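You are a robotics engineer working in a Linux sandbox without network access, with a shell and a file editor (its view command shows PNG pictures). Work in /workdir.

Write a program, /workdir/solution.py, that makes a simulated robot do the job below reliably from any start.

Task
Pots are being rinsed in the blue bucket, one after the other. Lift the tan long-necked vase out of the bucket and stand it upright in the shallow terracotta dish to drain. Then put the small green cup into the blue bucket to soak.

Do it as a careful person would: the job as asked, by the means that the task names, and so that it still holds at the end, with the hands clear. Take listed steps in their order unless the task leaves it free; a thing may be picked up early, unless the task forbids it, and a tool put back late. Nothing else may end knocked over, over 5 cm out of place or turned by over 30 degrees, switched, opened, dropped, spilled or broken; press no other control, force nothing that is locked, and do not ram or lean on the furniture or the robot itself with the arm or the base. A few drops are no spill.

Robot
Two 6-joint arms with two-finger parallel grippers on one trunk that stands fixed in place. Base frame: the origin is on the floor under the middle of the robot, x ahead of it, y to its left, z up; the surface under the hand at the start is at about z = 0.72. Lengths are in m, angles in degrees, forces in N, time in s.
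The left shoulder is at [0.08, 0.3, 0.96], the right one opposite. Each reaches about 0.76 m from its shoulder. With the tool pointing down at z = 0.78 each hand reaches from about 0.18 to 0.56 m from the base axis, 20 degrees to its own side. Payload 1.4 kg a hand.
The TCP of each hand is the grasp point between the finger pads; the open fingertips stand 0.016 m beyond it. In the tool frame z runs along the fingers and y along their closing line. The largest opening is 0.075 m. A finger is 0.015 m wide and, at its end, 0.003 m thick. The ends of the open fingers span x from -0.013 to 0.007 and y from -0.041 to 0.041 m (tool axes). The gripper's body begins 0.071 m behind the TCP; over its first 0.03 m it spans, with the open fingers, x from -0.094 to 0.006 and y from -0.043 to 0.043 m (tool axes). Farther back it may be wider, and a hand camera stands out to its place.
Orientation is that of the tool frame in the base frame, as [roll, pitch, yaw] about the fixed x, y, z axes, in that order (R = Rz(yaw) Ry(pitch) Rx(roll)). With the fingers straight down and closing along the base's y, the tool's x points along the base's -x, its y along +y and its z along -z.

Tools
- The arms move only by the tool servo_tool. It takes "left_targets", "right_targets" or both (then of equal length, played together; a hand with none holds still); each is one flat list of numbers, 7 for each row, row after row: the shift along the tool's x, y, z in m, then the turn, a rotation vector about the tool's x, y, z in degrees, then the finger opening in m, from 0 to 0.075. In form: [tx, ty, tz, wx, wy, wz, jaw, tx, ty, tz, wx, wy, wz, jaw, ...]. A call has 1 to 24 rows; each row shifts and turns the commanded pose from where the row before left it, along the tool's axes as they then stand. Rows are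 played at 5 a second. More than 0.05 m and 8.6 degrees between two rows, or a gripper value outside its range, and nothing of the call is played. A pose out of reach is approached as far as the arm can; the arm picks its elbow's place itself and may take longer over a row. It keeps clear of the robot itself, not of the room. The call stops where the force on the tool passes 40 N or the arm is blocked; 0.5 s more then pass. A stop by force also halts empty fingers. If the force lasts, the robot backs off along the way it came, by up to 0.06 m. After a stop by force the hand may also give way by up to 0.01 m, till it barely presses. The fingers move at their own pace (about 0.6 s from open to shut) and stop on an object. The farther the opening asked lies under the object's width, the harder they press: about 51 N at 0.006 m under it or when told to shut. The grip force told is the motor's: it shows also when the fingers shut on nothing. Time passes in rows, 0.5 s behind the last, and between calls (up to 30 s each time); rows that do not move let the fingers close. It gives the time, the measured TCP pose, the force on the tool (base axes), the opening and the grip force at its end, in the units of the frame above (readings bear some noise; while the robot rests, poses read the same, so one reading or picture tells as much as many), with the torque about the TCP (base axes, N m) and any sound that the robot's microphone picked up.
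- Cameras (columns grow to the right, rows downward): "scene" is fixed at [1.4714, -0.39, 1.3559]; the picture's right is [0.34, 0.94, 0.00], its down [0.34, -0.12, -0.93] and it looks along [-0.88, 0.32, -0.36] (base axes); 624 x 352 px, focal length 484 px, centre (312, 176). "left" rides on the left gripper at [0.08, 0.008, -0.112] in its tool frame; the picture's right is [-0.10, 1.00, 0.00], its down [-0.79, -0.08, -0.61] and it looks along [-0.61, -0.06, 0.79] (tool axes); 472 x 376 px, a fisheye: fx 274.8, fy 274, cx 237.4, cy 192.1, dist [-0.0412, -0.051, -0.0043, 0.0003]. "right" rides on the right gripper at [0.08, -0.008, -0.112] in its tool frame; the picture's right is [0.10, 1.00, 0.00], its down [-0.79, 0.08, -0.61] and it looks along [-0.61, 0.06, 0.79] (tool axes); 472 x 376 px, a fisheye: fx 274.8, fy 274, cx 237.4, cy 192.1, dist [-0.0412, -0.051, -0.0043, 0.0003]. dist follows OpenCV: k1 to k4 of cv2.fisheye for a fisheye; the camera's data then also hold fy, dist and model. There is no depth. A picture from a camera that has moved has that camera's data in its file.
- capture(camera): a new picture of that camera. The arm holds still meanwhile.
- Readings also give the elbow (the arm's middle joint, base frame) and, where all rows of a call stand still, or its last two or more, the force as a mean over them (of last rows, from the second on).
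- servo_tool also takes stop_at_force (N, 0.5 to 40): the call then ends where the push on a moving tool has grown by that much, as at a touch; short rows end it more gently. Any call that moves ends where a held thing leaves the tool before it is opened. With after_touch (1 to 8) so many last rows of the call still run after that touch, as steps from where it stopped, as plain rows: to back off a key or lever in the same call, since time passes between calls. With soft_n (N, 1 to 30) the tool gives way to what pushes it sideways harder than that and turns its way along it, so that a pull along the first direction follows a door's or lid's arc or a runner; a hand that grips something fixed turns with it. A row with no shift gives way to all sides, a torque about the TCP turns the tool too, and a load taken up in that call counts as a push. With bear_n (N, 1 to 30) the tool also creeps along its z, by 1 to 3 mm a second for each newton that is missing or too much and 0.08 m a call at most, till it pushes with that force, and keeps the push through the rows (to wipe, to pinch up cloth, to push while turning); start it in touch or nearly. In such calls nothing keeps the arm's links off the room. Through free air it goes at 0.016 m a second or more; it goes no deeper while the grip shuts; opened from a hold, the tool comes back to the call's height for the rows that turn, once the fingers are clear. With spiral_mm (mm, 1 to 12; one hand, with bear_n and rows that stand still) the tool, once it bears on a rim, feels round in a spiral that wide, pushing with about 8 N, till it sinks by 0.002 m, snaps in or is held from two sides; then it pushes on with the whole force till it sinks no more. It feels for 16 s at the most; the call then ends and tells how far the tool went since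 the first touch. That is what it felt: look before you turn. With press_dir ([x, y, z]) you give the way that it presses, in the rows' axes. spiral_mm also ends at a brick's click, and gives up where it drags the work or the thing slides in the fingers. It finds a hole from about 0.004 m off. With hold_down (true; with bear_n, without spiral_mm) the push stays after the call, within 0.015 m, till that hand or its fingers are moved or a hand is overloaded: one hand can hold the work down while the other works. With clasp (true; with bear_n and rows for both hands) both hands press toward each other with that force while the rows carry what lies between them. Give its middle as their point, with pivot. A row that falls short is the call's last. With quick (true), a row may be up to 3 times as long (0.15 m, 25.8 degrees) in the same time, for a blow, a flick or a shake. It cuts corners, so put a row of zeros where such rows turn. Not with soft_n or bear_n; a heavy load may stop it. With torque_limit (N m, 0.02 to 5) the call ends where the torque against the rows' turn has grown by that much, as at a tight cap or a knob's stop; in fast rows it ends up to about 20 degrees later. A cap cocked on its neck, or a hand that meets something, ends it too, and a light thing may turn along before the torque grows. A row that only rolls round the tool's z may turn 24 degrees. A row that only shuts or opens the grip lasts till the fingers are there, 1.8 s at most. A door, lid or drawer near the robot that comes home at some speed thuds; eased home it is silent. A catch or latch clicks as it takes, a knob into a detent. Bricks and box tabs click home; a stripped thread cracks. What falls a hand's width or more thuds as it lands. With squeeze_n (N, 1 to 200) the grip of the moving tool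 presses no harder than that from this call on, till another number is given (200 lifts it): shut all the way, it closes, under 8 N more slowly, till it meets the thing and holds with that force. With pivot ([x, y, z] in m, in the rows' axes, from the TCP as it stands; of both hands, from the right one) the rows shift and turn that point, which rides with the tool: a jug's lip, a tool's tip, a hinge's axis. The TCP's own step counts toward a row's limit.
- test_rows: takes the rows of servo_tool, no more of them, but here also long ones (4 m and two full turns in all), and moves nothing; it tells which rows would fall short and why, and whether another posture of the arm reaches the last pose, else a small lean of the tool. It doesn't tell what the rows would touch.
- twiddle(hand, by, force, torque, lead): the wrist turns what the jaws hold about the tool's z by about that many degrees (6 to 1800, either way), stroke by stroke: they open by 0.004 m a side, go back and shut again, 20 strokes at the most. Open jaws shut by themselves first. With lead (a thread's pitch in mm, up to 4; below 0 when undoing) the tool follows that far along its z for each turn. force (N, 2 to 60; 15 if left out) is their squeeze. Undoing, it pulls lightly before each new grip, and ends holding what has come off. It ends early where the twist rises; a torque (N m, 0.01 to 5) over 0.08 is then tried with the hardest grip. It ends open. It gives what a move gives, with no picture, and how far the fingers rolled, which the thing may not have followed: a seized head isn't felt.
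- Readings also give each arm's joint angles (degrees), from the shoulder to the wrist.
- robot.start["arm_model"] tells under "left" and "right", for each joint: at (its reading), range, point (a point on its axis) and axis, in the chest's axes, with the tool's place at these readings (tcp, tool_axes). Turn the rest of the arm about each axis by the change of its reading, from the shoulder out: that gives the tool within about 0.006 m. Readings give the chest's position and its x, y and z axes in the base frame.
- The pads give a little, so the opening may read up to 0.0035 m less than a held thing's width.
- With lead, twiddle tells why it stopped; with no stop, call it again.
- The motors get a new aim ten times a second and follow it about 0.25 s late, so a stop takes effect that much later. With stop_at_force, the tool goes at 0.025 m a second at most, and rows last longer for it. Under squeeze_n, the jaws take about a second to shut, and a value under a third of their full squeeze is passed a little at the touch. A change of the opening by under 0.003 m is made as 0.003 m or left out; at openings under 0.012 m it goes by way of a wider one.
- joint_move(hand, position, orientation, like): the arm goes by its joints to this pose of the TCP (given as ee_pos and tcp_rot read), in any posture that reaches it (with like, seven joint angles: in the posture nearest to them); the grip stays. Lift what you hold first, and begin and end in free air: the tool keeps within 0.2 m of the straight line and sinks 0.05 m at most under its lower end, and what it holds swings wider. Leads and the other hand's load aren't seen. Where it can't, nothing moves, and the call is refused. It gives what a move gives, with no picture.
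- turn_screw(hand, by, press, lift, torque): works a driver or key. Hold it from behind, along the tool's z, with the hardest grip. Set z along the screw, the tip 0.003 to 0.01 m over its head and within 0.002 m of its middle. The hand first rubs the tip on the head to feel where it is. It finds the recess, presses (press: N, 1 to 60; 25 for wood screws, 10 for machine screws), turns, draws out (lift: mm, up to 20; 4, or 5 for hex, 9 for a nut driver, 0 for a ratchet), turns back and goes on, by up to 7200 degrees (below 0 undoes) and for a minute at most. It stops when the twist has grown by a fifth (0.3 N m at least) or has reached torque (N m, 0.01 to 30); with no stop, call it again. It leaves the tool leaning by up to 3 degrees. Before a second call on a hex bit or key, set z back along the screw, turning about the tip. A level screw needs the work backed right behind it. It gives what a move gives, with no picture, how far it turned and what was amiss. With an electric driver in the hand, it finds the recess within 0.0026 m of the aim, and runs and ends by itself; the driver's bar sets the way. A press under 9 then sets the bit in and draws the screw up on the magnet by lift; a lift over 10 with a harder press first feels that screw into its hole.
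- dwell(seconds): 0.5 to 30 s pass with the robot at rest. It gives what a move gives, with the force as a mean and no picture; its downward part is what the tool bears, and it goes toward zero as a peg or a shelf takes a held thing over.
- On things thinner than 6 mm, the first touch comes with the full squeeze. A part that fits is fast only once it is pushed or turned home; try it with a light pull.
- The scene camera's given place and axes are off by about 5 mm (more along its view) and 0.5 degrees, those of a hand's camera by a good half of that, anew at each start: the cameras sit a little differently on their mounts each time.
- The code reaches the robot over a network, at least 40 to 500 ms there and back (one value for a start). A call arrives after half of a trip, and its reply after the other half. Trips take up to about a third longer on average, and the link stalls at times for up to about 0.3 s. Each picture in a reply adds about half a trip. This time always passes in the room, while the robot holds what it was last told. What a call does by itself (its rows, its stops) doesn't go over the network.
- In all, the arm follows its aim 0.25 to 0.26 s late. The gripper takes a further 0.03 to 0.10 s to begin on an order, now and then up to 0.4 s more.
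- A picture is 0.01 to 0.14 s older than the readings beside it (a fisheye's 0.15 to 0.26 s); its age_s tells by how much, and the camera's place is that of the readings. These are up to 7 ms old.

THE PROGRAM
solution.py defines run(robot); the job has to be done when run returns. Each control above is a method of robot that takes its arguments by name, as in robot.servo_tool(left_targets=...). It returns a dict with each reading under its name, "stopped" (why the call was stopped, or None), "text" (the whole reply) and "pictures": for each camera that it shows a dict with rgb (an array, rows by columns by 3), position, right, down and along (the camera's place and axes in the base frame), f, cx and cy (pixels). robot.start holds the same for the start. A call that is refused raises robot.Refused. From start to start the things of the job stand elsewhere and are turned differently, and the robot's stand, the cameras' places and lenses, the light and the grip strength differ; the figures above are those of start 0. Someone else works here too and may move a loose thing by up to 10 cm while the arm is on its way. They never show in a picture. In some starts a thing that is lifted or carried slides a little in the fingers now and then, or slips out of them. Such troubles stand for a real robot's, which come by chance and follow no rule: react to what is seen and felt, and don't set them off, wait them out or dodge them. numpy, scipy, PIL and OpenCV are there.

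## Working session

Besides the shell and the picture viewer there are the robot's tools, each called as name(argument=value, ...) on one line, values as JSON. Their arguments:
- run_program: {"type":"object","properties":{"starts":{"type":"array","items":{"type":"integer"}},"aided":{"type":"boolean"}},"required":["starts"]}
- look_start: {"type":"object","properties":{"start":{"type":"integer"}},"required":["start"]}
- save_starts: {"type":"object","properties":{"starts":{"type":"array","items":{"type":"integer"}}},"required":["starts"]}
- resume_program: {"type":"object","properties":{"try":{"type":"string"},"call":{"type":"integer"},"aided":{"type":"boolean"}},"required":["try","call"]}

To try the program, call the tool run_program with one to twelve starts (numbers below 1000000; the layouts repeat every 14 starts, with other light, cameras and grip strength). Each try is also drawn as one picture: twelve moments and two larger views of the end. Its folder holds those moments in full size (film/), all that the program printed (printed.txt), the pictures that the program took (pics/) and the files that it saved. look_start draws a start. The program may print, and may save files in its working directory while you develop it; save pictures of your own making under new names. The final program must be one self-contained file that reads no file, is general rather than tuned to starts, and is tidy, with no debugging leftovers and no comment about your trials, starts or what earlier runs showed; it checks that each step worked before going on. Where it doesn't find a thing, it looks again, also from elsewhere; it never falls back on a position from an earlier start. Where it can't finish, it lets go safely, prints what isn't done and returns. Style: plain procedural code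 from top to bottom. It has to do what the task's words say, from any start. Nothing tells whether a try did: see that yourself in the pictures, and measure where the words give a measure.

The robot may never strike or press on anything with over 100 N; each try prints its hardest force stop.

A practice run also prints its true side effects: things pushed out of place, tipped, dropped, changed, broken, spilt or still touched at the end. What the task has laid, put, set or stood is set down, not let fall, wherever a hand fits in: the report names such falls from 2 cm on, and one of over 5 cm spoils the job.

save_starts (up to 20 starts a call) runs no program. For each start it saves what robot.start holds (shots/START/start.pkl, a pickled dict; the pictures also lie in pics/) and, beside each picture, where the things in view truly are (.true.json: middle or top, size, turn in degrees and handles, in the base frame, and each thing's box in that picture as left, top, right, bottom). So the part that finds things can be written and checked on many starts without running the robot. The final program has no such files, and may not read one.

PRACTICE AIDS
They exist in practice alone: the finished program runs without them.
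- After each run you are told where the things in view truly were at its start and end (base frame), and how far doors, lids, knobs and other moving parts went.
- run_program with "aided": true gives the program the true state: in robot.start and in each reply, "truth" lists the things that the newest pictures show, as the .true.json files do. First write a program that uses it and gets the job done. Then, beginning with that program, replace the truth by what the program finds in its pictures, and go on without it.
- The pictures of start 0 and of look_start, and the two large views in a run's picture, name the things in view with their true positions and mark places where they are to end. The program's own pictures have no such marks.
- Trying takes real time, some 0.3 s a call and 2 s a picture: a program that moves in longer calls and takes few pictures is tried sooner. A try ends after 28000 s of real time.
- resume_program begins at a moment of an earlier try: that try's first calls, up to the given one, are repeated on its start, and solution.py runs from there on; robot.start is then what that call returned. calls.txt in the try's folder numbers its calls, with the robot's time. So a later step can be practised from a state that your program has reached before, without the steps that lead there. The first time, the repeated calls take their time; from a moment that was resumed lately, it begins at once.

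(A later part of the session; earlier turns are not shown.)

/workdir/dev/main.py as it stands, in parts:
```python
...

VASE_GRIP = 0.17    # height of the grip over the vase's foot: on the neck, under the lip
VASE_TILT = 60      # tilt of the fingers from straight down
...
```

run_program(starts=[22,23,25,28,30,32,33,34,35,36,37,38], aided=true)

```text
start 22: the program ran to its end; ended at 178 s after 148 calls; force stops 0; side effects: none; picture: runs/018_start22/film.png
truly, at the start (base frame, m): long-necked vase middle [0.441, -0.032, 0.829], turned -90.0 degrees; terracotta dish middle [0.465, 0.188, 0.74], turned -29.0 degrees; green cup middle [0.68, -0.141, 0.751], turned 72.0 degrees; small slop tub middle [0.441, -0.03, 0.795], turned -90.0 degrees; wooden rib middle [0.424, -0.449, 0.723], turned -90.0 degrees; rubber kidney rib middle [0.62, -0.282, 0.723], turned -110.0 degrees; wooden modeling stick middle [0.586, -0.44, 0.724], turned -85.0 degrees; water pail middle [0.728, 0.358, 0.907], turned -90.0 degrees; banding wheel head middle [0.721, -0.47, 0.796], turned to -0.0 degrees (shut 0.0, open 360.0); banding wheel middle [0.721, -0.47, 0.749], turned -90.0 degrees; throwing sponge middle [0.68, -0.04, 0.732]; wheel speed knob middle [0.722, 0.565, 0.836], turned to 0.0 degrees (shut 0.0, open 200.0)
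truly, at the end (base frame, m): long-necked vase middle [0.467, 0.187, 0.831], turned -64.0 degrees; terracotta dish middle [0.465, 0.188, 0.74], turned -29.0 degrees; green cup middle [0.441, -0.032, 0.755], turned 146.0 degrees; small slop tub middle [0.443, -0.025, 0.795], turned -90.0 degrees; wooden rib middle [0.424, -0.449, 0.723], turned -90.0 degrees; wooden modeling stick middle [0.586, -0.44, 0.724], turned -85.0 degrees; rubber kidney rib middle [0.62, -0.282, 0.723], turned -110.0 degrees; water pail middle [0.728, 0.358, 0.907], turned -90.0 degrees
truly, parts that move: banding wheel head turns from 0 (shut) to 360 (open) degrees: -0 at the start, -0 to -0 on the way, -0 at the end; wheel speed knob turns from 0 (shut) to 200 (open) degrees: 0 at the start, 0 to 0 on the way, 0 at the end; mister trigger turns from 0 (shut) to 20 (open) degrees: -0 at the start, -0 to -0 on the way, -0 at the end; clay scale tare button slides from 0 (shut) to 2 (open) mm: -0 at the start, -0 to -0 on the way, -0 at the end
Done.

start 23: the program ran to its end; ended at 149 s after 133 calls; force stops 0; side effects: none; picture: runs/018_start23/film.png
truly, at the start (base frame, m): long-necked vase middle [0.442, -0.032, 0.829], turned -90.0 degrees; terracotta dish middle [0.571, 0.198, 0.74], turned -57.0 degrees; green cup middle [0.612, -0.182, 0.751], turned 45.0 degrees; small slop tub middle [0.442, -0.03, 0.795], turned -90.0 degrees; wooden rib middle [0.425, -0.449, 0.723], turned -90.0 degrees; rubber kidney rib middle [0.621, -0.282, 0.723], turned -110.0 degrees; wooden modeling stick middle [0.587, -0.44, 0.724], turned -85.0 degrees; water pail middle [0.728, 0.358, 0.907], turned -90.0 degrees; banding wheel head middle [0.722, -0.47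, 0.796], turned to -0.0 degrees (shut 0.0, open 360.0); banding wheel middle [0.722, -0.47, 0.749], turned -90.0 degrees; throwing sponge middle [0.68, -0.04, 0.732]; wheel speed knob middle [0.722, 0.565, 0.836], turned to 0.0 degrees (shut 0.0, open 200.0)
truly, at the end (base frame, m): long-necked vase middle [0.562, 0.187, 0.831], turned -56.0 degrees; terracotta dish middle [0.571, 0.198, 0.74], turned -57.0 degrees; green cup middle [0.462, -0.014, 0.755], turned 72.0 degrees; small slop tub middle [0.443, -0.024, 0.795], turned -89.0 degrees; wooden rib middle [0.425, -0.449, 0.723], turned -90.0 degrees; wooden modeling stick middle [0.587, -0.44, 0.724], turned -85.0 degrees
truly, parts that move: banding wheel head turns from 0 (shut) to 360 (open) degrees: -0 at the start, -0 to -0 on the way, -0 at the end; wheel speed knob turns from 0 (shut) to 200 (open) degrees: 0 at the start, 0 to 0 on the way, 0 at the end; mister trigger turns from 0 (shut) to 20 (open) degrees: -0 at the start, -0 to -0 on the way, -0 at the end
Done.

start 25: the program ran to its end; ended at 256 s after 154 calls; force stops 0; side effects: none; picture: runs/018_start25/film.png
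truly, at the start (base frame, m): long-necked vase middle [0.45, -0.035, 0.829], turned -90.0 degrees; terracotta dish middle [0.489, 0.305, 0.74], turned 57.0 degrees; green cup middle [0.568, -0.155, 0.751], turned -172.0 degrees; small slop tub middle [0.45, -0.033, 0.795], turned -90.0 degrees; wooden rib middle [0.433, -0.452, 0.723], turned -90.0 degrees; rubber kidney rib middle [0.629, -0.285, 0.723], turned -110.0 degrees; water pail middle [0.678, 0.308, 0.907], turned -90.0 degrees; wooden modeling stick middle [0.595, -0.443, 0.724], turned -85.0 degrees; throwing sponge middle [0.63, -0.09, 0.732]; wheel speed knob middle [0.672, 0.515, 0.836], turned to 0.0 degrees (shut 0.0, open 200.0); banding wheel head middle [0.73, -0.473, 0.796], turned to -0.0 degrees (shut 0.0, open 360.0); wheel direction switch middle [0.653, 0.597, 0.828], turned to 14.0 degrees (shut 14.0, open -14.0); banding wheel middle [0.73, -0.473, 0.749], turned -90.0 degrees; wheel power switch middle [0.638, 0.656, 0.828], turned to 14.0 degrees (shut 14.0, open -14.0)
truly, at the end (base frame, m): long-necked vase middle [0.497, 0.306, 0.831], turned -44.0 degrees; terracotta dish middle [0.489, 0.305, 0.74], turned 57.0 degrees; small slop tub middle [0.448, -0.026, 0.795], turned -89.0 degrees; wooden rib middle [0.433, -0.452, 0.723], turned -90.0 degrees; water pail middle [0.678, 0.308, 0.907], turned -90.0 degrees; wooden modeling stick middle [0.595, -0.443, 0.724], turned -85.0 degrees; wheel speed knob middle [0.672, 0.515, 0.836], turned to 0.0 degrees (shut 0.0, open 200.0)
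truly, parts that move: wheel speed knob turns from 0 (shut) to 200 (open) degrees: 0 at the start, 0 to 0 on the way, 0 at the end; banding wheel head turns from 0 (shut) to 360 (open) degrees: -0 at the start, -0 to -0 on the way, -0 at the end; wheel direction switch turns from 14 (shut) to -14 (open) degrees: 14 at the start, 14 to 14 on the way, 14 at the end; wheel power switch turns from 14 (shut) to -14 (open) degrees: 14 at the start, 14 to 14 on the way, 14 at the end
Done.

start 28: the program ran to its end; ended at 194 s after 129 calls; force stops 0; side effects: none; picture: runs/018_start28/film.png
truly, at the start (base frame, m): long-necked vase middle [0.439, -0.032, 0.829], turned -90.0 degrees; terracotta dish middle [0.471, 0.285, 0.74], turned -75.0 degrees; green cup middle [0.608, -0.14, 0.751], turned -13.0 degrees; small slop tub middle [0.439, -0.03, 0.795], turned -90.0 degrees; wooden rib middle [0.422, -0.449, 0.723], turned -90.0 degrees; rubber kidney rib middle [0.618, -0.282, 0.723], turned -110.0 degrees; wooden modeling stick middle [0.584, -0.44, 0.724], turned -85.0 degrees; water pail middle [0.728, 0.358, 0.907], turned -90.0 degrees; banding wheel head middle [0.719, -0.47, 0.796], turned to -0.0 degrees (shut 0.0, open 360.0); banding wheel middle [0.719, -0.47, 0.749], turned -90.0 degrees; throwing sponge middle [0.68, -0.04, 0.732]; wheel speed knob middle [0.722, 0.565, 0.836], turned to 0.0 degrees (shut 0.0, open 200.0)
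truly, at the end (base frame, m): long-necked vase middle [0.468, 0.29, 0.831], turned -50.0 degrees; terracotta dish middle [0.471, 0.285, 0.74], turned -75.0 degrees; green cup middle [0.459, -0.017, 0.755], turned 14.0 degrees; small slop tub middle [0.445, -0.028, 0.795], turned -91.0 degrees; wooden rib middle [0.422, -0.449, 0.723], turned -90.0 degrees; wooden modeling stick middle [0.584, -0.44, 0.724], turned -85.0 degrees; rubber kidney rib middle [0.618, -0.282, 0.723], turned -110.0 degrees; water pail middle [0.728, 0.358, 0.907], turned -90.0 degrees
truly, parts that move: banding wheel head turns from 0 (shut) to 360 (open) degrees: -0 at the start, -0 to -0 on the way, -0 at the end; wheel speed knob turns from 0 (shut) to 200 (open) degrees: 0 at the start, 0 to 0 on the way, 0 at the end; wheel direction switch turns from 14 (shut) to -14 (open) degrees: 14 at the start, 14 to 14 on the way, 14 at the end
Done.

start 30: the program ran to its end; ended at 154 s after 126 calls; force stops 0; side effects: none; picture: runs/018_start30/film.png
truly, at the start (base frame, m): long-necked vase middle [0.45, 0.017, 0.829], turned -90.0 degrees; terracotta dish middle [0.404, 0.234, 0.74], turned -30.0 degrees; green cup middle [0.583, -0.138, 0.751], turned -8.0 degrees; small slop tub middle [0.45, 0.019, 0.795], turned -90.0 degrees; wooden rib middle [0.433, -0.4, 0.723], turned -90.0 degrees; wooden modeling stick middle [0.595, -0.391, 0.724], turned -85.0 degrees; water pail middle [0.678, 0.358, 0.907], turned -90.0 degrees; rubber kidney rib middle [0.629, -0.233, 0.723], turned -110.0 degrees; banding wheel head middle [0.73, -0.421, 0.796], turned to -0.0 degrees (shut 0.0, open 360.0); throwing sponge middle [0.63, -0.04, 0.732]; wheel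 speed knob middle [0.672, 0.565, 0.836], turned to 0.0 degrees (shut 0.0, open 200.0); banding wheel middle [0.73, -0.421, 0.749], turned -90.0 degrees; small porcelain lump middle [0.75, 0.101, 0.75]; wheel direction switch middle [0.653, 0.647, 0.828], turned to 14.0 degrees (shut 14.0, open -14.0)
truly, at the end (base frame, m): long-necked vase middle [0.398, 0.246, 0.831], turned -64.0 degrees; terracotta dish middle [0.404, 0.234, 0.74], turned -29.0 degrees; small slop tub middle [0.448, 0.023, 0.795], turned -89.0 degrees; wooden rib middle [0.433, -0.4, 0.723], turned -90.0 degrees; water pail middle [0.678, 0.358, 0.907], turned -90.0 degrees; wooden modeling stick middle [0.595, -0.391, 0.724], turned -85.0 degrees
truly, parts that move: banding wheel head turns from 0 (shut) to 360 (open) degrees: -0 at the start, -0 to -0 on the way, -0 at the end; wheel speed knob turns from 0 (shut) to 200 (open) degrees: 0 at the start, 0 to 0 on the way, 0 at the end; wheel direction switch turns from 14 (shut) to -14 (open) degrees: 14 at the start, 14 to 14 on the way, 14 at the end
Done.

start 32: the program ran to its end; ended at 161 s after 134 calls; force stops 0; side effects: none; picture: runs/018_start32/film.png
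truly, at the start (base frame, m): long-necked vase middle [0.55, 0.01, 0.829], turned -90.0 degrees; terracotta dish middle [0.491, 0.226, 0.74], turned -75.0 degrees; green cup middle [0.689, -0.122, 0.751], turned 138.0 degrees; small slop tub middle [0.55, 0.012, 0.795], turned -90.0 degrees; wooden rib middle [0.533, -0.407, 0.723], turned -90.0 degrees; wooden modeling stick middle [0.695, -0.398, 0.724], turned -85.0 degrees; rubber kidney rib middle [0.729, -0.24, 0.723], turned -110.0 degrees; water pail middle [0.778, 0.358, 0.907], turned -90.0 degrees; throwing sponge middle [0.73, -0.04, 0.732]
truly, at the end (base frame, m): long-necked vase middle [0.494, 0.238, 0.831], turned -67.0 degrees; terracotta dish middle [0.491, 0.226, 0.74], turned -75.0 degrees; small slop tub middle [0.552, 0.021, 0.795], turned -94.0 degrees; wooden rib middle [0.533, -0.407, 0.723], turned -90.0 degrees
truly, parts that move: wheel speed knob turns from 0 (shut) to 200 (open) degrees: 0 at the start, 0 to 0 on the way, 0 at the end; banding wheel head turns from 0 (shut) to 360 (open) degrees: -0 at the start, -0 to -0 on the way, -0 at the end
Done.

start 33: the program ran to its end; ended at 153 s after 129 calls; force stops 0; side effects: none; picture: runs/018_start33/film.png
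truly, at the start (base frame, m): long-necked vase middle [0.433, -0.082, 0.829], turned -90.0 degrees; terracotta dish middle [0.481, 0.129, 0.74], turned 19.0 degrees; green cup middle [0.603, -0.163, 0.751], turned -121.0 degrees; small slop tub middle [0.433, -0.08, 0.795], turned -90.0 degrees; wooden rib middle [0.416, -0.499, 0.723], turned -90.0 degrees; rubber kidney rib middle [0.612, -0.332, 0.723], turned -110.0 degrees; wooden modeling stick middle [0.578, -0.49, 0.724], turned -85.0 degrees; water pail middle [0.728, 0.308, 0.907], turned -90.0 degrees; throwing sponge middle [0.68, -0.09, 0.732]; banding wheel head middle [0.713, -0.52, 0.796], turned to -0.0 degrees (shut 0.0, open 360.0); wheel speed knob middle [0.722, 0.515, 0.836], turned to 0.0 degrees (shut 0.0, open 200.0); banding wheel middle [0.713, -0.52, 0.749], turned -90.0 degrees; wheel direction switch middle [0.703, 0.597, 0.828], turned to 14.0 degrees (shut 14.0, open -14.0)
truly, at the end (base frame, m): long-necked vase middle [0.497, 0.117, 0.831], turned -68.0 degrees; terracotta dish middle [0.481, 0.129, 0.74], turned 19.0 degrees; green cup middle [0.449, -0.073, 0.755], turned -112.0 degrees; small slop tub middle [0.442, -0.075, 0.795], turned -92.0 degrees; wooden rib middle [0.416, -0.499, 0.723], turned -90.0 degrees; wooden modeling stick middle [0.578, -0.49, 0.724], turned -85.0 degrees; rubber kidney rib middle [0.612, -0.332, 0.723], turned -110.0 degrees; water pail middle [0.728, 0.308, 0.907], turned -90.0 degrees
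truly, parts that move: banding wheel head turns from 0 (shut) to 360 (open) degrees: -0 at the start, -0 to -0 on the way, -0 at the end; wheel speed knob turns from 0 (shut) to 200 (open) degrees: 0 at the start, 0 to 0 on the way, 0 at the end; wheel direction switch turns from 14 (shut) to -14 (open) degrees: 14 at the start, 14 to 14 on the way, 14 at the end
Done.

start 34: the program ran to its end; ended at 171 s after 133 calls; force stops 0; side effects: none; picture: runs/018_start34/film.png
truly, at the start (base frame, m): long-necked vase middle [0.5, 0.01, 0.829], turned -90.0 degrees; terracotta dish middle [0.475, 0.401, 0.74], turned -107.0 degrees; green cup middle [0.604, -0.227, 0.751], turned 82.0 degrees; small slop tub middle [0.5, 0.012, 0.795], turned -90.0 degrees; wooden rib middle [0.483, -0.407, 0.723], turned -90.0 degrees; wooden modeling stick middle [0.645, -0.398, 0.724], turned -85.0 degrees; rubber kidney rib middle [0.679, -0.24, 0.723], turned -110.0 degrees; water pail middle [0.728, 0.358, 0.907], turned -90.0 degrees; throwing sponge middle [0.68, -0.04, 0.732]; banding wheel head middle [0.78, -0.428, 0.796], turned to -0.0 degrees (shut 0.0, open 360.0); wheel speed knob middle [0.722, 0.565, 0.836], turned to 0.0 degrees (shut 0.0, open 200.0); banding wheel middle [0.78, -0.428, 0.749], turned -90.0 degrees
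truly, at the end (base frame, m): long-necked vase middle [0.475, 0.397, 0.831], turned -42.0 degrees; terracotta dish middle [0.475, 0.401, 0.74], turned -107.0 degrees; green cup middle [0.521, 0.025, 0.755], turned 107.0 degrees; small slop tub middle [0.505, 0.014, 0.795], turned -92.0 degrees; wooden rib middle [0.483, -0.407, 0.723], turned -90.0 degrees
truly, parts that move: banding wheel head turns from 0 (shut) to 360 (open) degrees: -0 at the start, -0 to -0 on the way, -0 at the end; wheel speed knob turns from 0 (shut) to 200 (open) degrees: 0 at the start, 0 to 0 on the way, 0 at the end; wheel direction switch turns from 14 (shut) to -14 (open) degrees: 14 at the start, 14 to 14 on the way, 14 at the end; wheel power switch turns from 14 (shut) to -14 (open) degrees: 14 at the start, 14 to 14 on the way, 14 at the end; mister trigger turns from 0 (shut) to 20 (open) degrees: -0 at the start, -0 to -0 on the way, -0 at the end
Done.

start 35: the program ran to its end; ended at 169 s after 142 calls; force stops 0; side effects: none; picture: runs/018_start35/film.png
truly, at the start (base frame, m): long-necked vase middle [0.384, 0.018, 0.829], turned -90.0 degrees; terracotta dish middle [0.414, 0.227, 0.74], turned -80.0 degrees; green cup middle [0.563, -0.106, 0.751], turned 11.0 degrees; small slop tub middle [0.384, 0.02, 0.795], turned -90.0 degrees; wooden rib middle [0.367, -0.399, 0.723], turned -90.0 degrees; wooden modeling stick middle [0.529, -0.39, 0.724], turned -85.0 degrees; rubber kidney rib middle [0.563, -0.232, 0.723], turned -110.0 degrees; water pail middle [0.678, 0.408, 0.907], turned -90.0 degrees; banding wheel head middle [0.664, -0.42, 0.796], turned to -0.0 degrees (shut 0.0, open 360.0); banding wheel middle [0.664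, -0.42, 0.749], turned -90.0 degrees; throwing sponge middle [0.63, 0.01, 0.732]; small porcelain lump middle [0.75, 0.151, 0.75]; wheel speed knob middle [0.672, 0.615, 0.836], turned to 0.0 degrees (shut 0.0, open 200.0); mister trigger middle [0.765, -0.517, 0.865], turned to -0.0 degrees (shut 0.0, open 20.0)
truly, at the end (base frame, m): long-necked vase middle [0.418, 0.231, 0.831], turned -61.0 degrees; terracotta dish middle [0.414, 0.227, 0.74], turned -80.0 degrees; small slop tub middle [0.387, 0.02, 0.795], turned -91.0 degrees; wooden rib middle [0.367, -0.399, 0.723], turned -90.0 degrees; wooden modeling stick middle [0.529, -0.39, 0.724], turned -85.0 degrees; water pail middle [0.678, 0.408, 0.907], turned -90.0 degrees; rubber kidney rib middle [0.563, -0.232, 0.723], turned -110.0 degrees; banding wheel head middle [0.664, -0.42, 0.796], turned to -0.0 degrees (shut 0.0, open 360.0)
truly, parts that move: banding wheel head turns from 0 (shut) to 360 (open) degrees: -0 at the start, -0 to -0 on the way, -0 at the end; wheel speed knob turns from 0 (shut) to 200 (open) degrees: 0 at the start, 0 to 0 on the way, 0 at the end; mister trigger turns from 0 (shut) to 20 (open) degrees: -0 at the start, -0 to -0 on the way, -0 at the end
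Done.

start 36: the program ran to its end; ended at 180 s after 130 calls; force stops 0; side effects: none; picture: runs/018_start36/film.png
truly, at the start (base frame, m): long-necked vase middle [0.441, -0.032, 0.829], turned -90.0 degrees; terracotta dish middle [0.465, 0.188, 0.74], turned -29.0 degrees; green cup middle [0.68, -0.141, 0.751], turned 72.0 degrees; small slop tub middle [0.441, -0.03, 0.795], turned -90.0 degrees; wooden rib middle [0.424, -0.449, 0.723], turned -90.0 degrees; rubber kidney rib middle [0.62, -0.282, 0.723], turned -110.0 degrees; wooden modeling stick middle [0.586, -0.44, 0.724], turned -85.0 degrees; water pail middle [0.728, 0.358, 0.907], turned -90.0 degrees; banding wheel head middle [0.721, -0.47, 0.796], turned to -0.0 degrees (shut 0.0, open 360.0); banding wheel middle [0.721, -0.47, 0.749], turned -90.0 degrees; throwing sponge middle [0.68, -0.04, 0.732]; wheel speed knob middle [0.722, 0.565, 0.836], turned to 0.0 degrees (shut 0.0, open 200.0)
truly, at the end (base frame, m): long-necked vase middle [0.465, 0.19, 0.831], turned -64.0 degrees; terracotta dish middle [0.465, 0.188, 0.74], turned -29.0 degrees; green cup middle [0.447, -0.017, 0.755], turned 107.0 degrees; small slop tub middle [0.442, -0.025, 0.795], turned -90.0 degrees; wooden rib middle [0.424, -0.449, 0.723], turned -90.0 degrees; wooden modeling stick middle [0.586, -0.44, 0.724], turned -85.0 degrees; rubber kidney rib middle [0.62, -0.282, 0.723], turned -110.0 degrees; water pail middle [0.728, 0.358, 0.907], turned -90.0 degrees
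truly, parts that move: banding wheel head turns from 0 (shut) to 360 (open) degrees: -0 at the start, -0 to -0 on the way, -0 at the end; wheel speed knob turns from 0 (shut) to 200 (open) degrees: 0 at the start, 0 to 0 on the way, 0 at the end; clay scale tare button slides from 0 (shut) to 2 (open) mm: -0 at the start, -0 to -0 on the way, -0 at the end
Done.

start 37: the program ran to its end; ended at 112 s after 78 calls; force stops 0; side effects: neck vase tipped; slop tub tipped; spilled 265 ml or g; spilled 21 ml, which were soaked up; slop tub was pushed out of place; neck vase was dropped, not set down; picture: runs/018_start37/film.png
truly, at the start (base frame, m): long-necked vase middle [0.442, -0.032, 0.829], turned -90.0 degrees; terracotta dish middle [0.571, 0.198, 0.74], turned -57.0 degrees; green cup middle [0.612, -0.182, 0.751], turned 45.0 degrees; small slop tub middle [0.442, -0.03, 0.795], turned -90.0 degrees; wooden rib middle [0.425, -0.449, 0.723], turned -90.0 degrees; rubber kidney rib middle [0.621, -0.282, 0.723], turned -110.0 degrees; wooden modeling stick middle [0.587, -0.44, 0.724], turned -85.0 degrees; water pail middle [0.728, 0.358, 0.907], turned -90.0 degrees; banding wheel head middle [0.722, -0.47, 0.796], turned to -0.0 degrees (shut 0.0, open 360.0); banding wheel middle [0.722, -0.47, 0.749], turned -90.0 degrees; throwing sponge middle [0.68, -0.04, 0.732]; wheel speed knob middle [0.722, 0.565, 0.836], turned to 0.0 degrees (shut 0.0, open 200.0)
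truly, at the end (base frame, m): long-necked vase middle [0.512, -0.126, 0.766], turned 80.0 degrees; terracotta dish middle [0.571, 0.198, 0.74], turned -57.0 degrees; green cup middle [0.612, -0.182, 0.751], turned 45.0 degrees; small slop tub middle [0.414, -0.071, 0.783], turned -91.0 degrees; wooden rib middle [0.425, -0.449, 0.723], turned -90.0 degrees; rubber kidney rib middle [0.621, -0.282, 0.723], turned -110.0 degrees; wooden modeling stick middle [0.587, -0.44, 0.724], turned -85.0 degrees; banding wheel head middle [0.722, -0.47, 0.796], turned to -0.0 degrees (shut 0.0, open 360.0); banding wheel middle [0.722, -0.47, 0.749], turned -90.0 degrees; throwing sponge middle [0.68, -0.04, 0.732]
truly, parts that move: banding wheel head turns from 0 (shut) to 360 (open) degrees: -0 at the start, -0 to -0 on the way, -0 at the end; wheel speed knob turns from 0 (shut) to 200 (open) degrees: 0 at the start, 0 to 0 on the way, 0 at the end; wheel direction switch turns from 14 (shut) to -14 (open) degrees: 14 at the start, 14 to 14 on the way, 14 at the end
Not done: the vase is not standing in the dish, and the cup is not in the bucket.

start 38: the program ran to its end; ended at 146 s after 125 calls; force stops 0; side effects: none; picture: runs/018_start38/film.png
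truly, at the start (base frame, m): long-necked vase middle [0.416, -0.032, 0.829], turned -90.0 degrees; terracotta dish middle [0.499, 0.264, 0.74], turned -53.0 degrees; green cup middle [0.564, -0.145, 0.751], turned 74.0 degrees; small slop tub middle [0.416, -0.03, 0.795], turned -90.0 degrees; wooden rib middle [0.399, -0.449, 0.723], turned -90.0 degrees; rubber kidney rib middle [0.595, -0.282, 0.723], turned -110.0 degrees; wooden modeling stick middle [0.561, -0.44, 0.724], turned -85.0 degrees; water pail middle [0.678, 0.358, 0.907], turned -90.0 degrees; banding wheel head middle [0.696, -0.47, 0.796], turned to -0.0 degrees (shut 0.0, open 360.0); banding wheel middle [0.696, -0.47, 0.749], turned -90.0 degrees; throwing sponge middle [0.63, -0.04, 0.732]; wheel speed knob middle [0.672, 0.565, 0.836], turned to 0.0 degrees (shut 0.0, open 200.0); small porcelain lump middle [0.75, 0.101, 0.75]; wheel direction switch middle [0.653, 0.647, 0.828], turned to 14.0 degrees (shut 14.0, open -14.0)
truly, at the end (base frame, m): long-necked vase middle [0.493, 0.267, 0.831], turned -51.0 degrees; terracotta dish middle [0.499, 0.264, 0.74], turned -53.0 degrees; small slop tub middle [0.421, -0.03, 0.795], turned -91.0 degrees; wooden rib middle [0.399, -0.449, 0.723], turned -90.0 degrees; wooden modeling stick middle [0.561, -0.44, 0.724], turned -85.0 degrees; water pail middle [0.678, 0.358, 0.907], turned -90.0 degrees; rubber kidney rib middle [0.595, -0.282, 0.723], turned -110.0 degrees
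truly, parts that move: banding wheel head turns from 0 (shut) to 360 (open) degrees: -0 at the start, -0 to -0 on the way, -0 at the end; wheel speed knob turns from 0 (shut) to 200 (open) degrees: 0 at the start, 0 to 0 on the way, 0 at the end; wheel direction switch turns from 14 (shut) to -14 (open) degrees: 14 at the start, 14 to 14 on the way, 14 at the end; clay scale tare button slides from 0 (shut) to 2 (open) mm: -0 at the start, -0 to -0 on the way, -0 at the end
Done.
```

```bash
cd /workdir && python3 dev/ev.py 'runs/018*'; dev/tr 018_start37 190 | grep -v "capture left$" | head -70
```

```text
018_start22 off 2 119:cup slide -5 t8 z0.908; 134:cup moved -5 -12 -5 t2
018_start23 off 14 
018_start25 off 8 83:cup moved 6 -4 -11 t0; 83:STOP
018_start28 off 6 39:vase slide -6 t2 z0.922; 116:cup moved 4 3 -9 t0
018_start30 off 13 38:vase slide -6 t2 z0.927
018_start32 off 12 106:cup slide -2 t6 z0.905
018_start33 off 20 115:cup moved 1 -2 -13 t0; 115:tub moved 8 5 0 t0
018_start34 off 4 117:cup moved 2 1 -9 t0
018_start35 off 6 72:cup moved 53 -37 0 t0
018_start36 off 2 100:cup slide -6 t5 z0.908; 115:cup moved -4 -2 -6 t0
018_start37 off 329 27:vase moved -18 15 -49 t0; 27:tub moved -14 11 0 t0; 27:STOP; 48:tub moved -8 6 0 t0; 59:vase moved 54 -83 -123 t99; 59:tub moved 24 -49 -34 t84; 59:STOP; 60:vase moved 33 -27 -14 t106; 60:tub moved -29 -9 6 t86
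018_start38 off 7 38:vase slide -5 t2 z0.918; 111:cup moved 3 1 -10 t0
start vase(0.442 -0.032 z0.722 t2) dish(0.571 0.198 z0.720 t0) cup(0.612 -0.182 z0.720 t0) tub(0.442 -0.030 z0.720 t0)
 find DISH: [0.587 0.188 0.72 ] err [ 16. -10. 0.] ax [ 0. -0.] e0.90 f1.00 d3.7
 => locate [0.587 0.188 0.72 ]
 find BUCKET: [ 0.462 -0.039 0.72 ] err [20. -9. -0.] ax [-0. -0.] e0.89 f0.86 d3.8
 find NECK: [ 0.443 -0.039 0.724] err [ 1. -7. -1.] ax [-0. -0.] e0.81 f0.94 d7.6
 => locate [ 0.443 -0.039 0.724]
 3 4.0 view/travel l 0.394 0.296 0.996 lag 1 1 4 o0.0750 Fz-2
 4 6.0 view/travel/settle l 0.459 0.216 1.002 lag 0 0 2 o0.0750 Fz1
 find DISH: [0.555 0.205 0.71 ] err [-15. 7. -10.] ax [ 1.8 -0.6] e1.02 f1.00 d3.4
 => level_by [0.565 0.202 0.714]
 find DISH: [0.587 0.188 0.72 ] err [ 16. -10. 0.] ax [ 0. -0.] e0.89 f1.00 d3.7
 7 9.2 grasp_vase/grasp/travel l 0.374 0.022 1.001 lag 1 -1 1 o0.0750 Fz1
 8 10.3 grasp_vase/grasp/travel/settle l 0.378 0.019 0.986 lag -1 1 -6 o0.0750 Fz3
 find NECK: [ 0.447 -0.018 0.715] err [ 4. 12. -10.] ax [-0.9 -1.1] e0.98 f0.99 d4.8
 10 12.9 grasp_vase/grasp/settle l 0.408 0.011 0.904 lag -1 1 -5 o0.0750 Fz2
 find NECK: [ 0.451 -0.021 0.71 ] err [ 8. 9. -15.] ax [-0.5 -1.1] e0.99 f1.00 d4.1
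 12 15.1 grasp_vase/grasp/settle l 0.444 -0.019 0.874 lag 5 -4 1 o0.0750 Fz1
 13 16.1 grasp_vase/grasp/settle l 0.450 -0.026 0.881 lag 3 -2 0 o0.0750 Fz-0
 find NECK: [ 0.453 -0.022 0.711] err [ 9. 9. -14.] ax [-1.1 -0.6] e0.98 f0.99 d2.0
 15 20.9 grasp_vase/grasp/shut_jaw l 0.451 -0.026 0.882 lag 3 -2 -0 o0.0359 Fz1 vase(0.443 -0.032 z0.722 t3)
 16 22.3 grasp_vase/grasp/shut_jaw l 0.451 -0.026 0.882 lag 3 -1 -0 o0.0354 Fz1
 => grasp True
 17 23.3 lift/climb l 0.451 -0.026 0.882 lag 2 -2 7 o0.0354 Fz-2 vase(0.442 -0.031 z0.721 t3)
 18 24.4 lift/climb l 0.450 -0.025 0.885 lag 4 -3 13 o0.0354 Fz-2 vase(0.440 -0.029 z0.722 t4)
 19 25.4 lift/climb l 0.449 -0.025 0.888 lag 6 -5 18 o0.0354 Fz-4 vase(0.440 -0.029 z0.725 t4)
 20 26.4 lift/climb l 0.449 -0.024 0.891 lag 8 -6 23 o0.0352 Fz-6 vase(0.440 -0.028 z0.728 t4)
 21 27.4 lift/climb l 0.448 -0.024 0.893 lag 10 -9 29 o0.0354 Fz-5 vase(0.439 -0.028 z0.731 t4)
 22 28.5 lift/climb l 0.448 -0.024 0.896 lag 13 -10 34 o0.0352 Fz-7 vase(0.439 -0.028 z0.733 t4)
 23 29.9 lift/climb l 0.448 -0.024 0.911 lag 15 -12 44 o0.0352 Fz-7 vase(0.439 -0.028 z0.748 t4)
 grip VASE len 0.1730 
 25 31.6 lift/climb l 0.451 -0.027 0.936 lag 14 -11 45 o0.0350 Fz-7 vase(0.443 -0.031 z0.773 t3)
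 grip VASE len 0.1730 
 27 33.4 lift/climb l 0.462 -0.036 0.995 lag 3 -1 11 o0.0000 Fz-2 vase(0.425 -0.016 z0.724 t0) tub(0.428 -0.019 z0.720 t0) STOP stopped in row 4 (left hand): the held thing left the tool; th
 => lift False
 28 35.4 let_go/set_jaw l 0.462 -0.035 0.994 lag -0 -1 1 o0.0750 Fz1
 29 37.9 let_go l 0.434 -0.011 1.076 lag -3 1 8 o0.0750 Fz-3 vase(0.427 -0.017 z0.723 t1)
 find DISH: [0.587 0.189 0.72 ] err [16. -9. -0.] ax [-0. -0.] e0.90 f1.00 d3.7
 => locate [0.587 0.189 0.72 ]
 31 locate capture scene vase(0.425 -0.016 z0.724 t0)
 find NECK: [ 0.457 -0.025 0.727] err [32. -9. 3.] ax [-0. -0.] e1.00 f0.97 d7.4
 => locate [ 0.457 -0.025 0.727]
 32 41.8 view/travel/settle l 0.461 0.211 1.009 lag 1 3 -1 o0.0750 Fz-2
 33 42.8 view/travel/settle l 0.460 0.215 1.003 lag 0 4 -4 o0.0750 Fz2
 find DISH: [0.564 0.205 0.715] err [-7. 7. -5.] ax [ 0.6 -0.1] e1.02 f1.00 d3.3
 => level_by [0.567 0.204 0.717]
 find DISH: [0.587 0.188 0.72 ] err [ 16. -10. 0.] ax [ 0. -0.] e0.91 f1.00 d3.7
 36 46.0 grasp_vase/grasp/travel/settle l 0.391 0.034 0.976 lag -0 0 3 o0.0750 Fz-0
 find NECK: [ 0.428 -0.002 0.715] err [ 1. 13. -9.] ax [-0.7 -0.3] e0.98 f1.00 d3.7
 38 48.5 grasp_vase/grasp/settle l 0.388 0.029 0.912 lag -1 1 -5 o0.0750 Fz3
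 39 49.6 grasp_vase/grasp/settle l 0.387 0.029 0.905 lag -1 1 -5 o0.0750 Fz2
 find NECK: [ 0.432 -0.007 0.709] err [ 5. 10. -15.] ax [-1.3 0.1] e0.97 f0.99 d4.0
 41 51.8 grasp_vase/grasp/settle l 0.424 -0.003 0.873 lag 3 -3 1 o0.0750 Fz1
 42 52.8 grasp_vase/grasp/settle l 0.429 -0.007 0.881 lag 2 -2 -0 o0.0750 Fz1
 find NECK: [ 0.434 -0.007 0.71 ] err [ 7. 10. -14.] ax [-1.4 0.6] e0.93 f0.99 d2.1
 44 57.1 grasp_vase/grasp/shut_jaw l 0.430 -0.008 0.882 lag 2 -1 -1 o0.0364 Fz1
 45 58.5 grasp_vase/grasp/shut_jaw l 0.430 -0.008 0.882 lag 2 -1 -1 o0.0359 Fz2
 => grasp True
 46 59.5 lift/climb l 0.430 -0.008 0.883 lag 1 -1 6 o0.0359 Fz-2 vase(0.424 -0.016 z0.724 t1)
 47 60.6 lift/climb l 0.430 -0.008 0.887 lag 1 -1 9 o0.0359 Fz-5 vase(0.424 -0.015 z0.728 t1) tub(0.427 -0.019 z0.720 t0)
 48 61.6 lift/climb l 0.424 -0.004 0.885 lag 7 -4 19 o0.0357 Fz-3 vase(0.417 -0.009 z0.723 t3) tub(0.419 -0.013 z0.720 t0)
 49 62.9 lift/climb l 0.424 -0.004 0.886 lag 12 -8 27 o0.0357 Fz-5
 50 64.1 lift/climb l 0.425 -0.004 0.887 lag 15 -11 35 o0.0357 Fz-5 vase(0.418 -0.009 z0.724 t2)
 51 65.3 lift/climb l 0.431 -0.008 0.893 lag 13 -10 37 o0.0359 Fz-5 vase(0.425 -0.015 z0.734 t0)
 52 66.3 lift/climb l 0.428 -0.007 0.899 lag 15 -11 39 o0.0357 Fz-6 vase(0.423 -0.013 z0.740 t0)
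 53 67.8 lift/climb l 0.430 -0.007 0.920 lag 15 -12 43 o0.0357 Fz-7 vase(0.423 -0.013 z0.759 t1)
 grip VASE len 0.1743 
 55 69.4 lift/climb l 0.430 -0.009 0.944 lag 14 -11 44 o0.0357 Fz-7 vase(0.424 -0.015 z0.785 t0)
 grip VASE len 0.1738 
 57 71.0 lift/climb l 0.432 -0.009 0.968 lag 13 -11 45 o0.0357 Fz-6 vase(0.425 -0.016 z0.809 t0)
 grip VASE len 0.1738 
```

View /workdir/runs/018_start37/film.png

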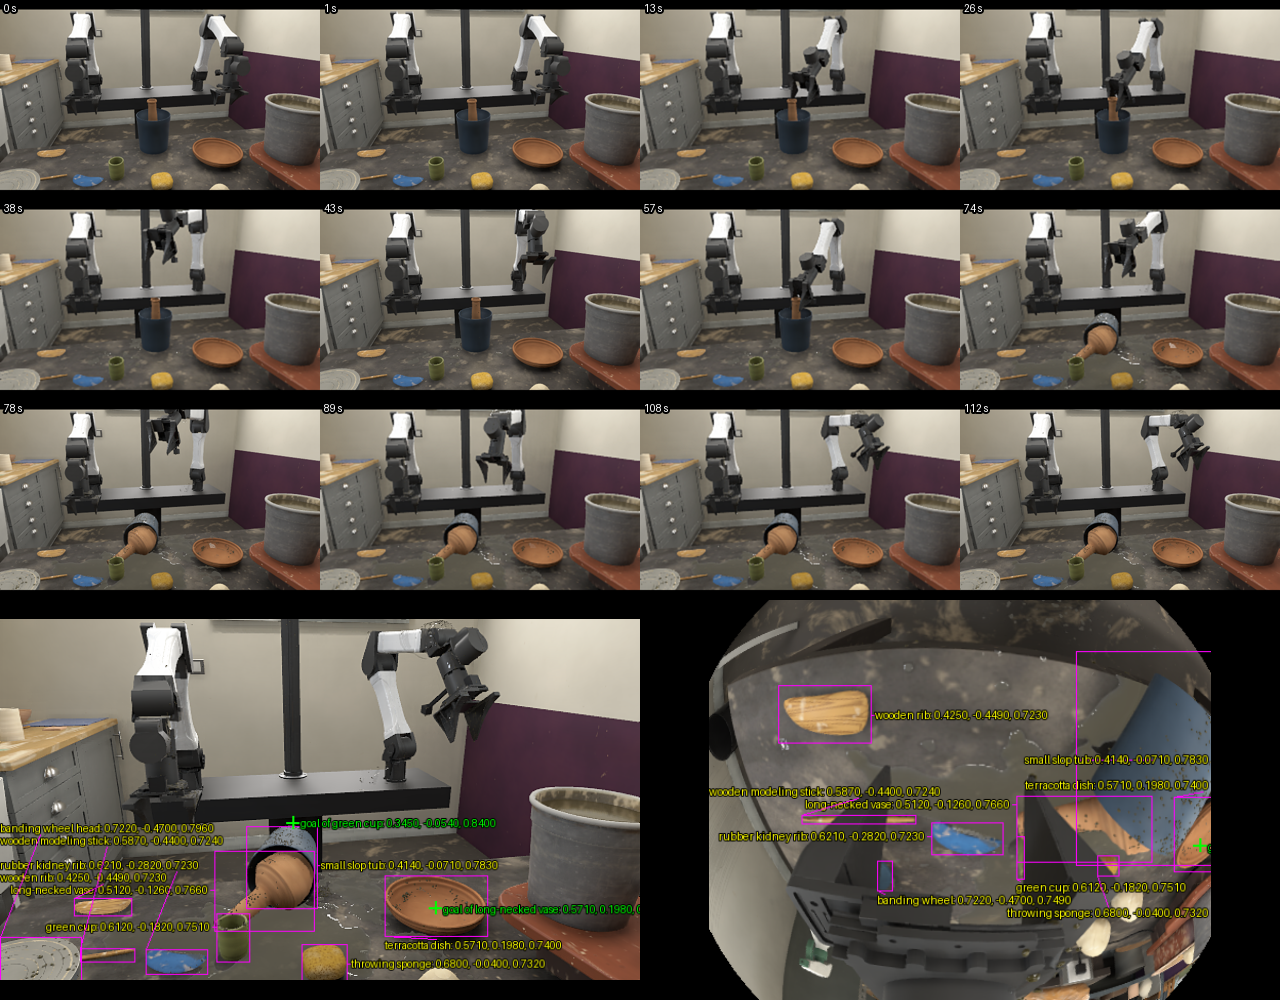

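```bash
cd /workdir && dev/tr 018_start37 190 | sed -n '/^ *57 /,/^ *61 /p'; grep -E "^ *(25|26|27|57|58|59) " runs/018_start37/calls.txt | cut -c1-400; cat dev/main.py dev/wrap.py | sed 's/^VASE_GRIP = 0.17 /VASE_GRIP = 0.18 /' > solution.py; grep -n "^VASE_GRIP" solution.py
```

```text
 57 71.0 lift/climb l 0.432 -0.009 0.968 lag 13 -11 45 o0.0357 Fz-6 vase(0.425 -0.016 z0.809 t0)
 grip VASE len 0.1738 
 59 72.6 lift/climb l 0.441 -0.016 1.027 lag 2 -2 11 o0.0000 Fz-1 vase(0.479 -0.099 z0.686 t99) tub(0.443 -0.062 z0.686 t84) STOP stopped in row 4 (left hand): the held thing left the tool; 
 => lift False
 60 74.4 let_go/set_jaw l 0.441 -0.016 1.026 lag 0 -0 1 o0.0746 Fz-0 vase(0.512 -0.126 z0.672 t106) tub(0.414 -0.071 z0.692 t86)
 61 76.8 let_go l 0.411 0.009 1.111 lag -2 0 7 o0.0746 Fz-2
25 31.6 s servo_tool
26 31.7 s capture
27 33.4 s servo_tool
57 71.0 s servo_tool
58 71.2 s capture
59 72.6 s servo_tool
33:VASE_GRIP = 0.18    # height of the grip over the vase's foot: on the neck, under the lip
```

run_program(starts=[37,16], aided=true)

```text
start 37: the program ran to its end; ended at 299 s after 241 calls; force stops 0; side effects: none; picture: runs/019_start37/film.png
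truly, at the start (base frame, m): long-necked vase middle [0.442, -0.032, 0.829], turned -90.0 degrees; terracotta dish middle [0.571, 0.198, 0.74], turned -57.0 degrees; green cup middle [0.612, -0.182, 0.751], turned 45.0 degrees; small slop tub middle [0.442, -0.03, 0.795], turned -90.0 degrees; wooden rib middle [0.425, -0.449, 0.723], turned -90.0 degrees; rubber kidney rib middle [0.621, -0.282, 0.723], turned -110.0 degrees; wooden modeling stick middle [0.587, -0.44, 0.724], turned -85.0 degrees; water pail middle [0.728, 0.358, 0.907], turned -90.0 degrees; banding wheel head middle [0.722, -0.47, 0.796], turned to -0.0 degrees (shut 0.0, open 360.0); banding wheel middle [0.722, -0.47, 0.749], turned -90.0 degrees; throwing sponge middle [0.68, -0.04, 0.732]; wheel speed knob middle [0.722, 0.565, 0.836], turned to 0.0 degrees (shut 0.0, open 200.0)
truly, at the end (base frame, m): long-necked vase middle [0.561, 0.197, 0.831], turned -58.0 degrees; terracotta dish middle [0.571, 0.198, 0.74], turned -57.0 degrees; green cup middle [0.481, -0.009, 0.755], turned 75.0 degrees; small slop tub middle [0.457, -0.023, 0.795], turned -90.0 degrees; wooden rib middle [0.425, -0.449, 0.723], turned -90.0 degrees; wooden modeling stick middle [0.587, -0.44, 0.724], turned -85.0 degrees; water pail middle [0.728, 0.358, 0.907], turned -90.0 degrees
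truly, parts that move: banding wheel head turns from 0 (shut) to 360 (open) degrees: -0 at the start, -0 to -0 on the way, -0 at the end; wheel speed knob turns from 0 (shut) to 200 (open) degrees: 0 at the start, 0 to 0 on the way, 0 at the end; mister trigger turns from 0 (shut) to 20 (open) degrees: -0 at the start, -0 to -0 on the way, -0 at the end
Done.

start 16: the program ran to its end; ended at 192 s after 128 calls; force stops 0; side effects: none; picture: runs/019_start16/film.png
truly, at the start (base frame, m): long-necked vase middle [0.45, 0.017, 0.829], turned -90.0 degrees; terracotta dish middle [0.404, 0.234, 0.74], turned -30.0 degrees; green cup middle [0.583, -0.138, 0.751], turned -8.0 degrees; small slop tub middle [0.45, 0.019, 0.795], turned -90.0 degrees; wooden rib middle [0.433, -0.4, 0.723], turned -90.0 degrees; wooden modeling stick middle [0.595, -0.391, 0.724], turned -85.0 degrees; water pail middle [0.678, 0.358, 0.907], turned -90.0 degrees; rubber kidney rib middle [0.629, -0.233, 0.723], turned -110.0 degrees; banding wheel head middle [0.73, -0.421, 0.796], turned to -0.0 degrees (shut 0.0, open 360.0); throwing sponge middle [0.63, -0.04, 0.732]; wheel speed knob middle [0.672, 0.565, 0.836], turned to 0.0 degrees (shut 0.0, open 200.0); banding wheel middle [0.73, -0.421, 0.749], turned -90.0 degrees; small porcelain lump middle [0.75, 0.101, 0.75]; wheel direction switch middle [0.653, 0.647, 0.828], turned to 14.0 degrees (shut 14.0, open -14.0)
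truly, at the end (base frame, m): long-necked vase middle [0.404, 0.244, 0.831], turned -57.0 degrees; terracotta dish middle [0.404, 0.234, 0.74], turned -29.0 degrees; small slop tub middle [0.454, 0.024, 0.795], turned -93.0 degrees; wooden rib middle [0.433, -0.4, 0.723], turned -90.0 degrees; water pail middle [0.678, 0.358, 0.907], turned -90.0 degrees; wooden modeling stick middle [0.595, -0.391, 0.724], turned -85.0 degrees
truly, parts that move: banding wheel head turns from 0 (shut) to 360 (open) degrees: -0 at the start, -0 to -0 on the way, -0 at the end; wheel speed knob turns from 0 (shut) to 200 (open) degrees: 0 at the start, 0 to 0 on the way, 0 at the end; wheel direction switch turns from 14 (shut) to -14 (open) degrees: 14 at the start, 14 to 14 on the way, 14 at the end
Done.
```

```bash
cd /workdir && python3 dev/ev.py 'runs/019*'; dev/tr 019_start37 170 | grep -v "capture left$" | sed -n '/^ *13 /,$p' | grep -v "find\|=> l[eo][vc]" | head -75
```

```text
019_start16 off 10 
019_start37 off 10 99:cup slide -13 t2 z0.914; 100:cup slide 15 t1 z0.910; 101:cup slide -11 t2 z0.922; 102:cup slide 14 t2 z0.920; 103:cup slide 67 t11 z0.847; 103:STOP; 106:cup slide 27 t4 z0.904; 118:cup moved 7 2 -8 t0; 152:cup slide -7 t2 z0.907; 156:cup slide 32 t1 z0.898; 158:cup slide 37 t11 z0.845; 159:cup slide -43 t2 z0.910; 227:cup moved 17 9 -14 t0; 227:tub moved 7 4 1 t0
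 13 16.1 grasp_vase/grasp/settle l 0.451 -0.026 0.892 lag 3 -2 -0 o0.0750 Fz-1
 15 20.5 grasp_vase/grasp/shut_jaw l 0.451 -0.027 0.892 lag 3 -2 -0 o0.0354 Fz1 vase(0.443 -0.032 z0.722 t3)
 16 21.9 grasp_vase/grasp/shut_jaw l 0.451 -0.027 0.892 lag 3 -2 -0 o0.0348 Fz1
 => grasp True
 17 23.0 lift/climb l 0.451 -0.027 0.893 lag 3 -2 7 o0.0348 Fz-2 vase(0.441 -0.031 z0.721 t3)
 18 24.0 lift/climb l 0.449 -0.026 0.895 lag 5 -3 13 o0.0348 Fz-4 vase(0.440 -0.029 z0.722 t4)
 19 25.0 lift/climb l 0.450 -0.025 0.898 lag 6 -4 18 o0.0348 Fz-5 vase(0.440 -0.028 z0.725 t4)
 20 26.1 lift/climb l 0.450 -0.024 0.901 lag 7 -6 24 o0.0348 Fz-5 vase(0.440 -0.028 z0.728 t4)
 21 27.1 lift/climb l 0.448 -0.025 0.905 lag 10 -8 28 o0.0348 Fz-5 vase(0.439 -0.028 z0.732 t4)
 22 28.5 lift/climb l 0.449 -0.025 0.920 lag 12 -9 38 o0.0348 Fz-6 vase(0.438 -0.027 z0.745 t5) tub(0.441 -0.029 z0.720 t0)
 23 lift/climb/watch_vase/watch_vase capture left vase(0.438 -0.027 z0.745 t5)
 grip VASE len 0.1830 
 24 30.2 lift/climb l 0.448 -0.025 0.939 lag 14 -11 44 o0.0348 Fz-6 vase(0.438 -0.027 z0.765 t4)
 grip VASE len 0.1828 
 26 31.9 lift/climb l 0.451 -0.027 0.964 lag 13 -10 45 o0.0348 Fz-6 vase(0.442 -0.030 z0.791 t3)
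 grip VASE len 0.1824 
 28 33.5 lift/climb l 0.452 -0.028 0.986 lag 12 -9 48 o0.0348 Fz-6 vase(0.443 -0.031 z0.814 t3)
 grip VASE len 0.1823 
 30 35.2 lift/climb l 0.453 -0.028 1.012 lag 11 -8 47 o0.0348 Fz-6 vase(0.443 -0.031 z0.839 t3)
 31 lift/climb/watch_vase/watch_vase capture left vase(0.443 -0.031 z0.840 t3)
 grip VASE len 0.1818 
 32 36.8 lift/climb l 0.453 -0.027 1.036 lag 9 -7 48 o0.0348 Fz-7 vase(0.443 -0.031 z0.864 t3)
 grip VASE len 0.1818 
 34 38.4 lift/climb l 0.453 -0.028 1.061 lag 7 -6 48 o0.0348 Fz-6 vase(0.443 -0.032 z0.889 t3)
 grip VASE len 0.1822 
 36 39.9 lift/climb l 0.451 -0.028 1.071 lag 7 -5 49 o0.0348 Fz-6 vase(0.442 -0.032 z0.899 t3)
 grip VASE len 0.1822 
 => lift True
 38 44.9 stand_vase/settle l 0.561 0.203 1.088 lag 13 -1 37 o0.0348 Fz-6 vase(0.554 0.200 z0.918 t2)
 39 46.0 stand_vase/settle l 0.565 0.203 1.080 lag 14 -2 33 o0.0348 Fz-7 vase(0.558 0.199 z0.910 t3)
 grip VASE len 0.1677 
 42 49.6 stand_vase/settle l 0.563 0.203 0.951 lag 16 -2 29 o0.0348 Fz-1 vase(0.557 0.200 z0.781 t3)
 grip VASE len 0.1741 
 45 51.6 stand_vase/lower l 0.564 0.203 0.926 lag 18 -3 29 o0.0348 Fz-2 vase(0.557 0.200 z0.755 t3)
 46 52.9 stand_vase/lower l 0.565 0.202 0.910 lag 18 -3 29 o0.0348 Fz-2 vase(0.559 0.199 z0.739 t3)
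 47 53.9 stand_vase/lower l 0.565 0.202 0.902 lag 19 -3 29 o0.0348 Fz-1 vase(0.558 0.199 z0.732 t3)
 48 54.9 stand_vase/lower l 0.567 0.202 0.898 lag 18 -3 28 o0.0348 Fz-0 vase(0.560 0.199 z0.728 t3)
 49 55.9 stand_vase/lower l 0.566 0.202 0.895 lag 17 -2 26 o0.0348 Fz0 vase(0.560 0.199 z0.725 t3)
 50 57.0 stand_vase/lower l 0.567 0.202 0.895 lag 15 -2 22 o0.0348 Fz-1 vase(0.562 0.199 z0.726 t2)
 51 58.0 stand_vase/lower l 0.567 0.202 0.894 lag 14 -2 17 o0.0348 Fz0
 52 59.0 stand_vase/lower l 0.568 0.202 0.894 lag 11 -2 12 o0.0348 Fz-1 vase(0.564 0.198 z0.726 t2)
 53 60.0 stand_vase/lower l 0.569 0.201 0.894 lag 8 -1 7 o0.0348 Fz-0 vase(0.565 0.198 z0.726 t2)
 54 61.1 stand_vase/lower l 0.569 0.201 0.894 lag 4 0 2 o0.0348 Fz1
 55 62.1 stand_vase/lower l 0.569 0.202 0.893 lag 1 1 -3 o0.0348 Fz2
 56 63.1 stand_vase/lower l 0.569 0.201 0.893 lag -3 2 -8 o0.0348 Fz3
 => lower 0.005
 => stand_vase True
 57 64.8 let_go/set_jaw l 0.569 0.201 0.893 lag -3 1 -8 o0.0748 Fz3 vase(0.561 0.197 z0.727 t0)
 58 67.2 let_go l 0.526 0.210 0.968 lag 1 0 8 o0.0748 Fz-2
 59 68.4 vase_in_dish/view/travel l 0.526 0.210 1.001 lag 0 0 7 o0.0748 Fz-2
 60 70.8 vase_in_dish/view/travel/settle l 0.443 0.226 1.005 lag 2 -0 0 o0.0748 Fz-4
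 => vase_in_dish True
 => drain_vase True
 62 73.8 park/travel/settle l 0.304 0.373 1.022 lag -2 -0 -2 o0.0748 Fz1
 65 77.2 grasp_cup/view/travel r 0.395 -0.301 0.996 lag 0 2 4 o0.0750 Fz-2
 66 79.2 grasp_cup/view/travel/settle r 0.496 -0.211 1.002 lag 0 0 2 o0.0750 Fz2
 68 81.4 grasp_cup/grasp/travel/settle r 0.521 -0.206 0.913 lag 1 1 -7 o0.0750 Fz1
 69 82.5 grasp_cup/grasp/travel/settle r 0.522 -0.206 0.901 lag 2 2 -3 o0.0750 Fz1
 71 85.5 grasp_cup/grasp/settle r 0.590 -0.189 0.809 lag 2 1 -2 o0.0750 Fz1
 73 87.6 grasp_cup/grasp/settle r 0.619 -0.184 0.764 lag 3 -0 -4 o0.0750 Fz0
 75 89.0 grasp_cup/grasp/settle r 0.625 -0.185 0.762 lag 1 -3 -4 o0.0750 Fz2
 76 90.0 grasp_cup/grasp/settle r 0.624 -0.188 0.762 lag -0 -3 -4 o0.0750 Fz2
 78 93.5 grasp_cup/grasp/shut_jaw r 0.625 -0.189 0.762 lag -1 -2 -4 o0.0486 Fz1 cup(0.612 -0.183 z0.720 t1)
 79 95.0 grasp_cup/grasp/shut_jaw r 0.624 -0.189 0.762 lag -0 -2 -4 o0.0478 Fz2
 => grasp True
 80 96.0 lift/climb r 0.623 -0.189 0.763 lag 1 -1 3 o0.0478 Fz-1 cup(0.611 -0.184 z0.720 t1)
 81 97.0 lift/climb r 0.619 -0.190 0.764 lag 6 0 10 o0.0478 Fz-2 cup(0.606 -0.185 z0.719 t2)
 82 98.0 lift/climb r 0.621 -0.190 0.766 lag 10 1 16 o0.0478 Fz-2 cup(0.608 -0.184 z0.722 t2)
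 83 99.1 lift/climb r 0.625 -0.189 0.773 lag 8 1 18 o0.0478 Fz-3 cup(0.612 -0.183 z0.729 t1)
 84 100.1 lift/climb r 0.627 -0.189 0.782 lag 5 1 16 o0.0478 Fz-3 cup(0.615 -0.183 z0.739 t1)
 85 101.5 lift/climb r 0.621 -0.189 0.804 lag 9 2 20 o0.0478 Fz-4 cup(0.608 -0.184 z0.759 t1)
 86 lift/climb/watch_cup/watch_cup capture right cup(0.608 -0.184 z0.760 t1)
 grip CUP len 0.0558 ax [1.4 0.7] e0.88 f1.00 d1.2
 87 103.4 lift/climb r 0.625 -0.188 0.828 lag 8 1 20 o0.0478 Fz-3 cup(0.613 -0.183 z0.784 t2)
 grip CUP len 0.0548 ax [1.1 1.6] e0.91 f1.00 d1.1
```

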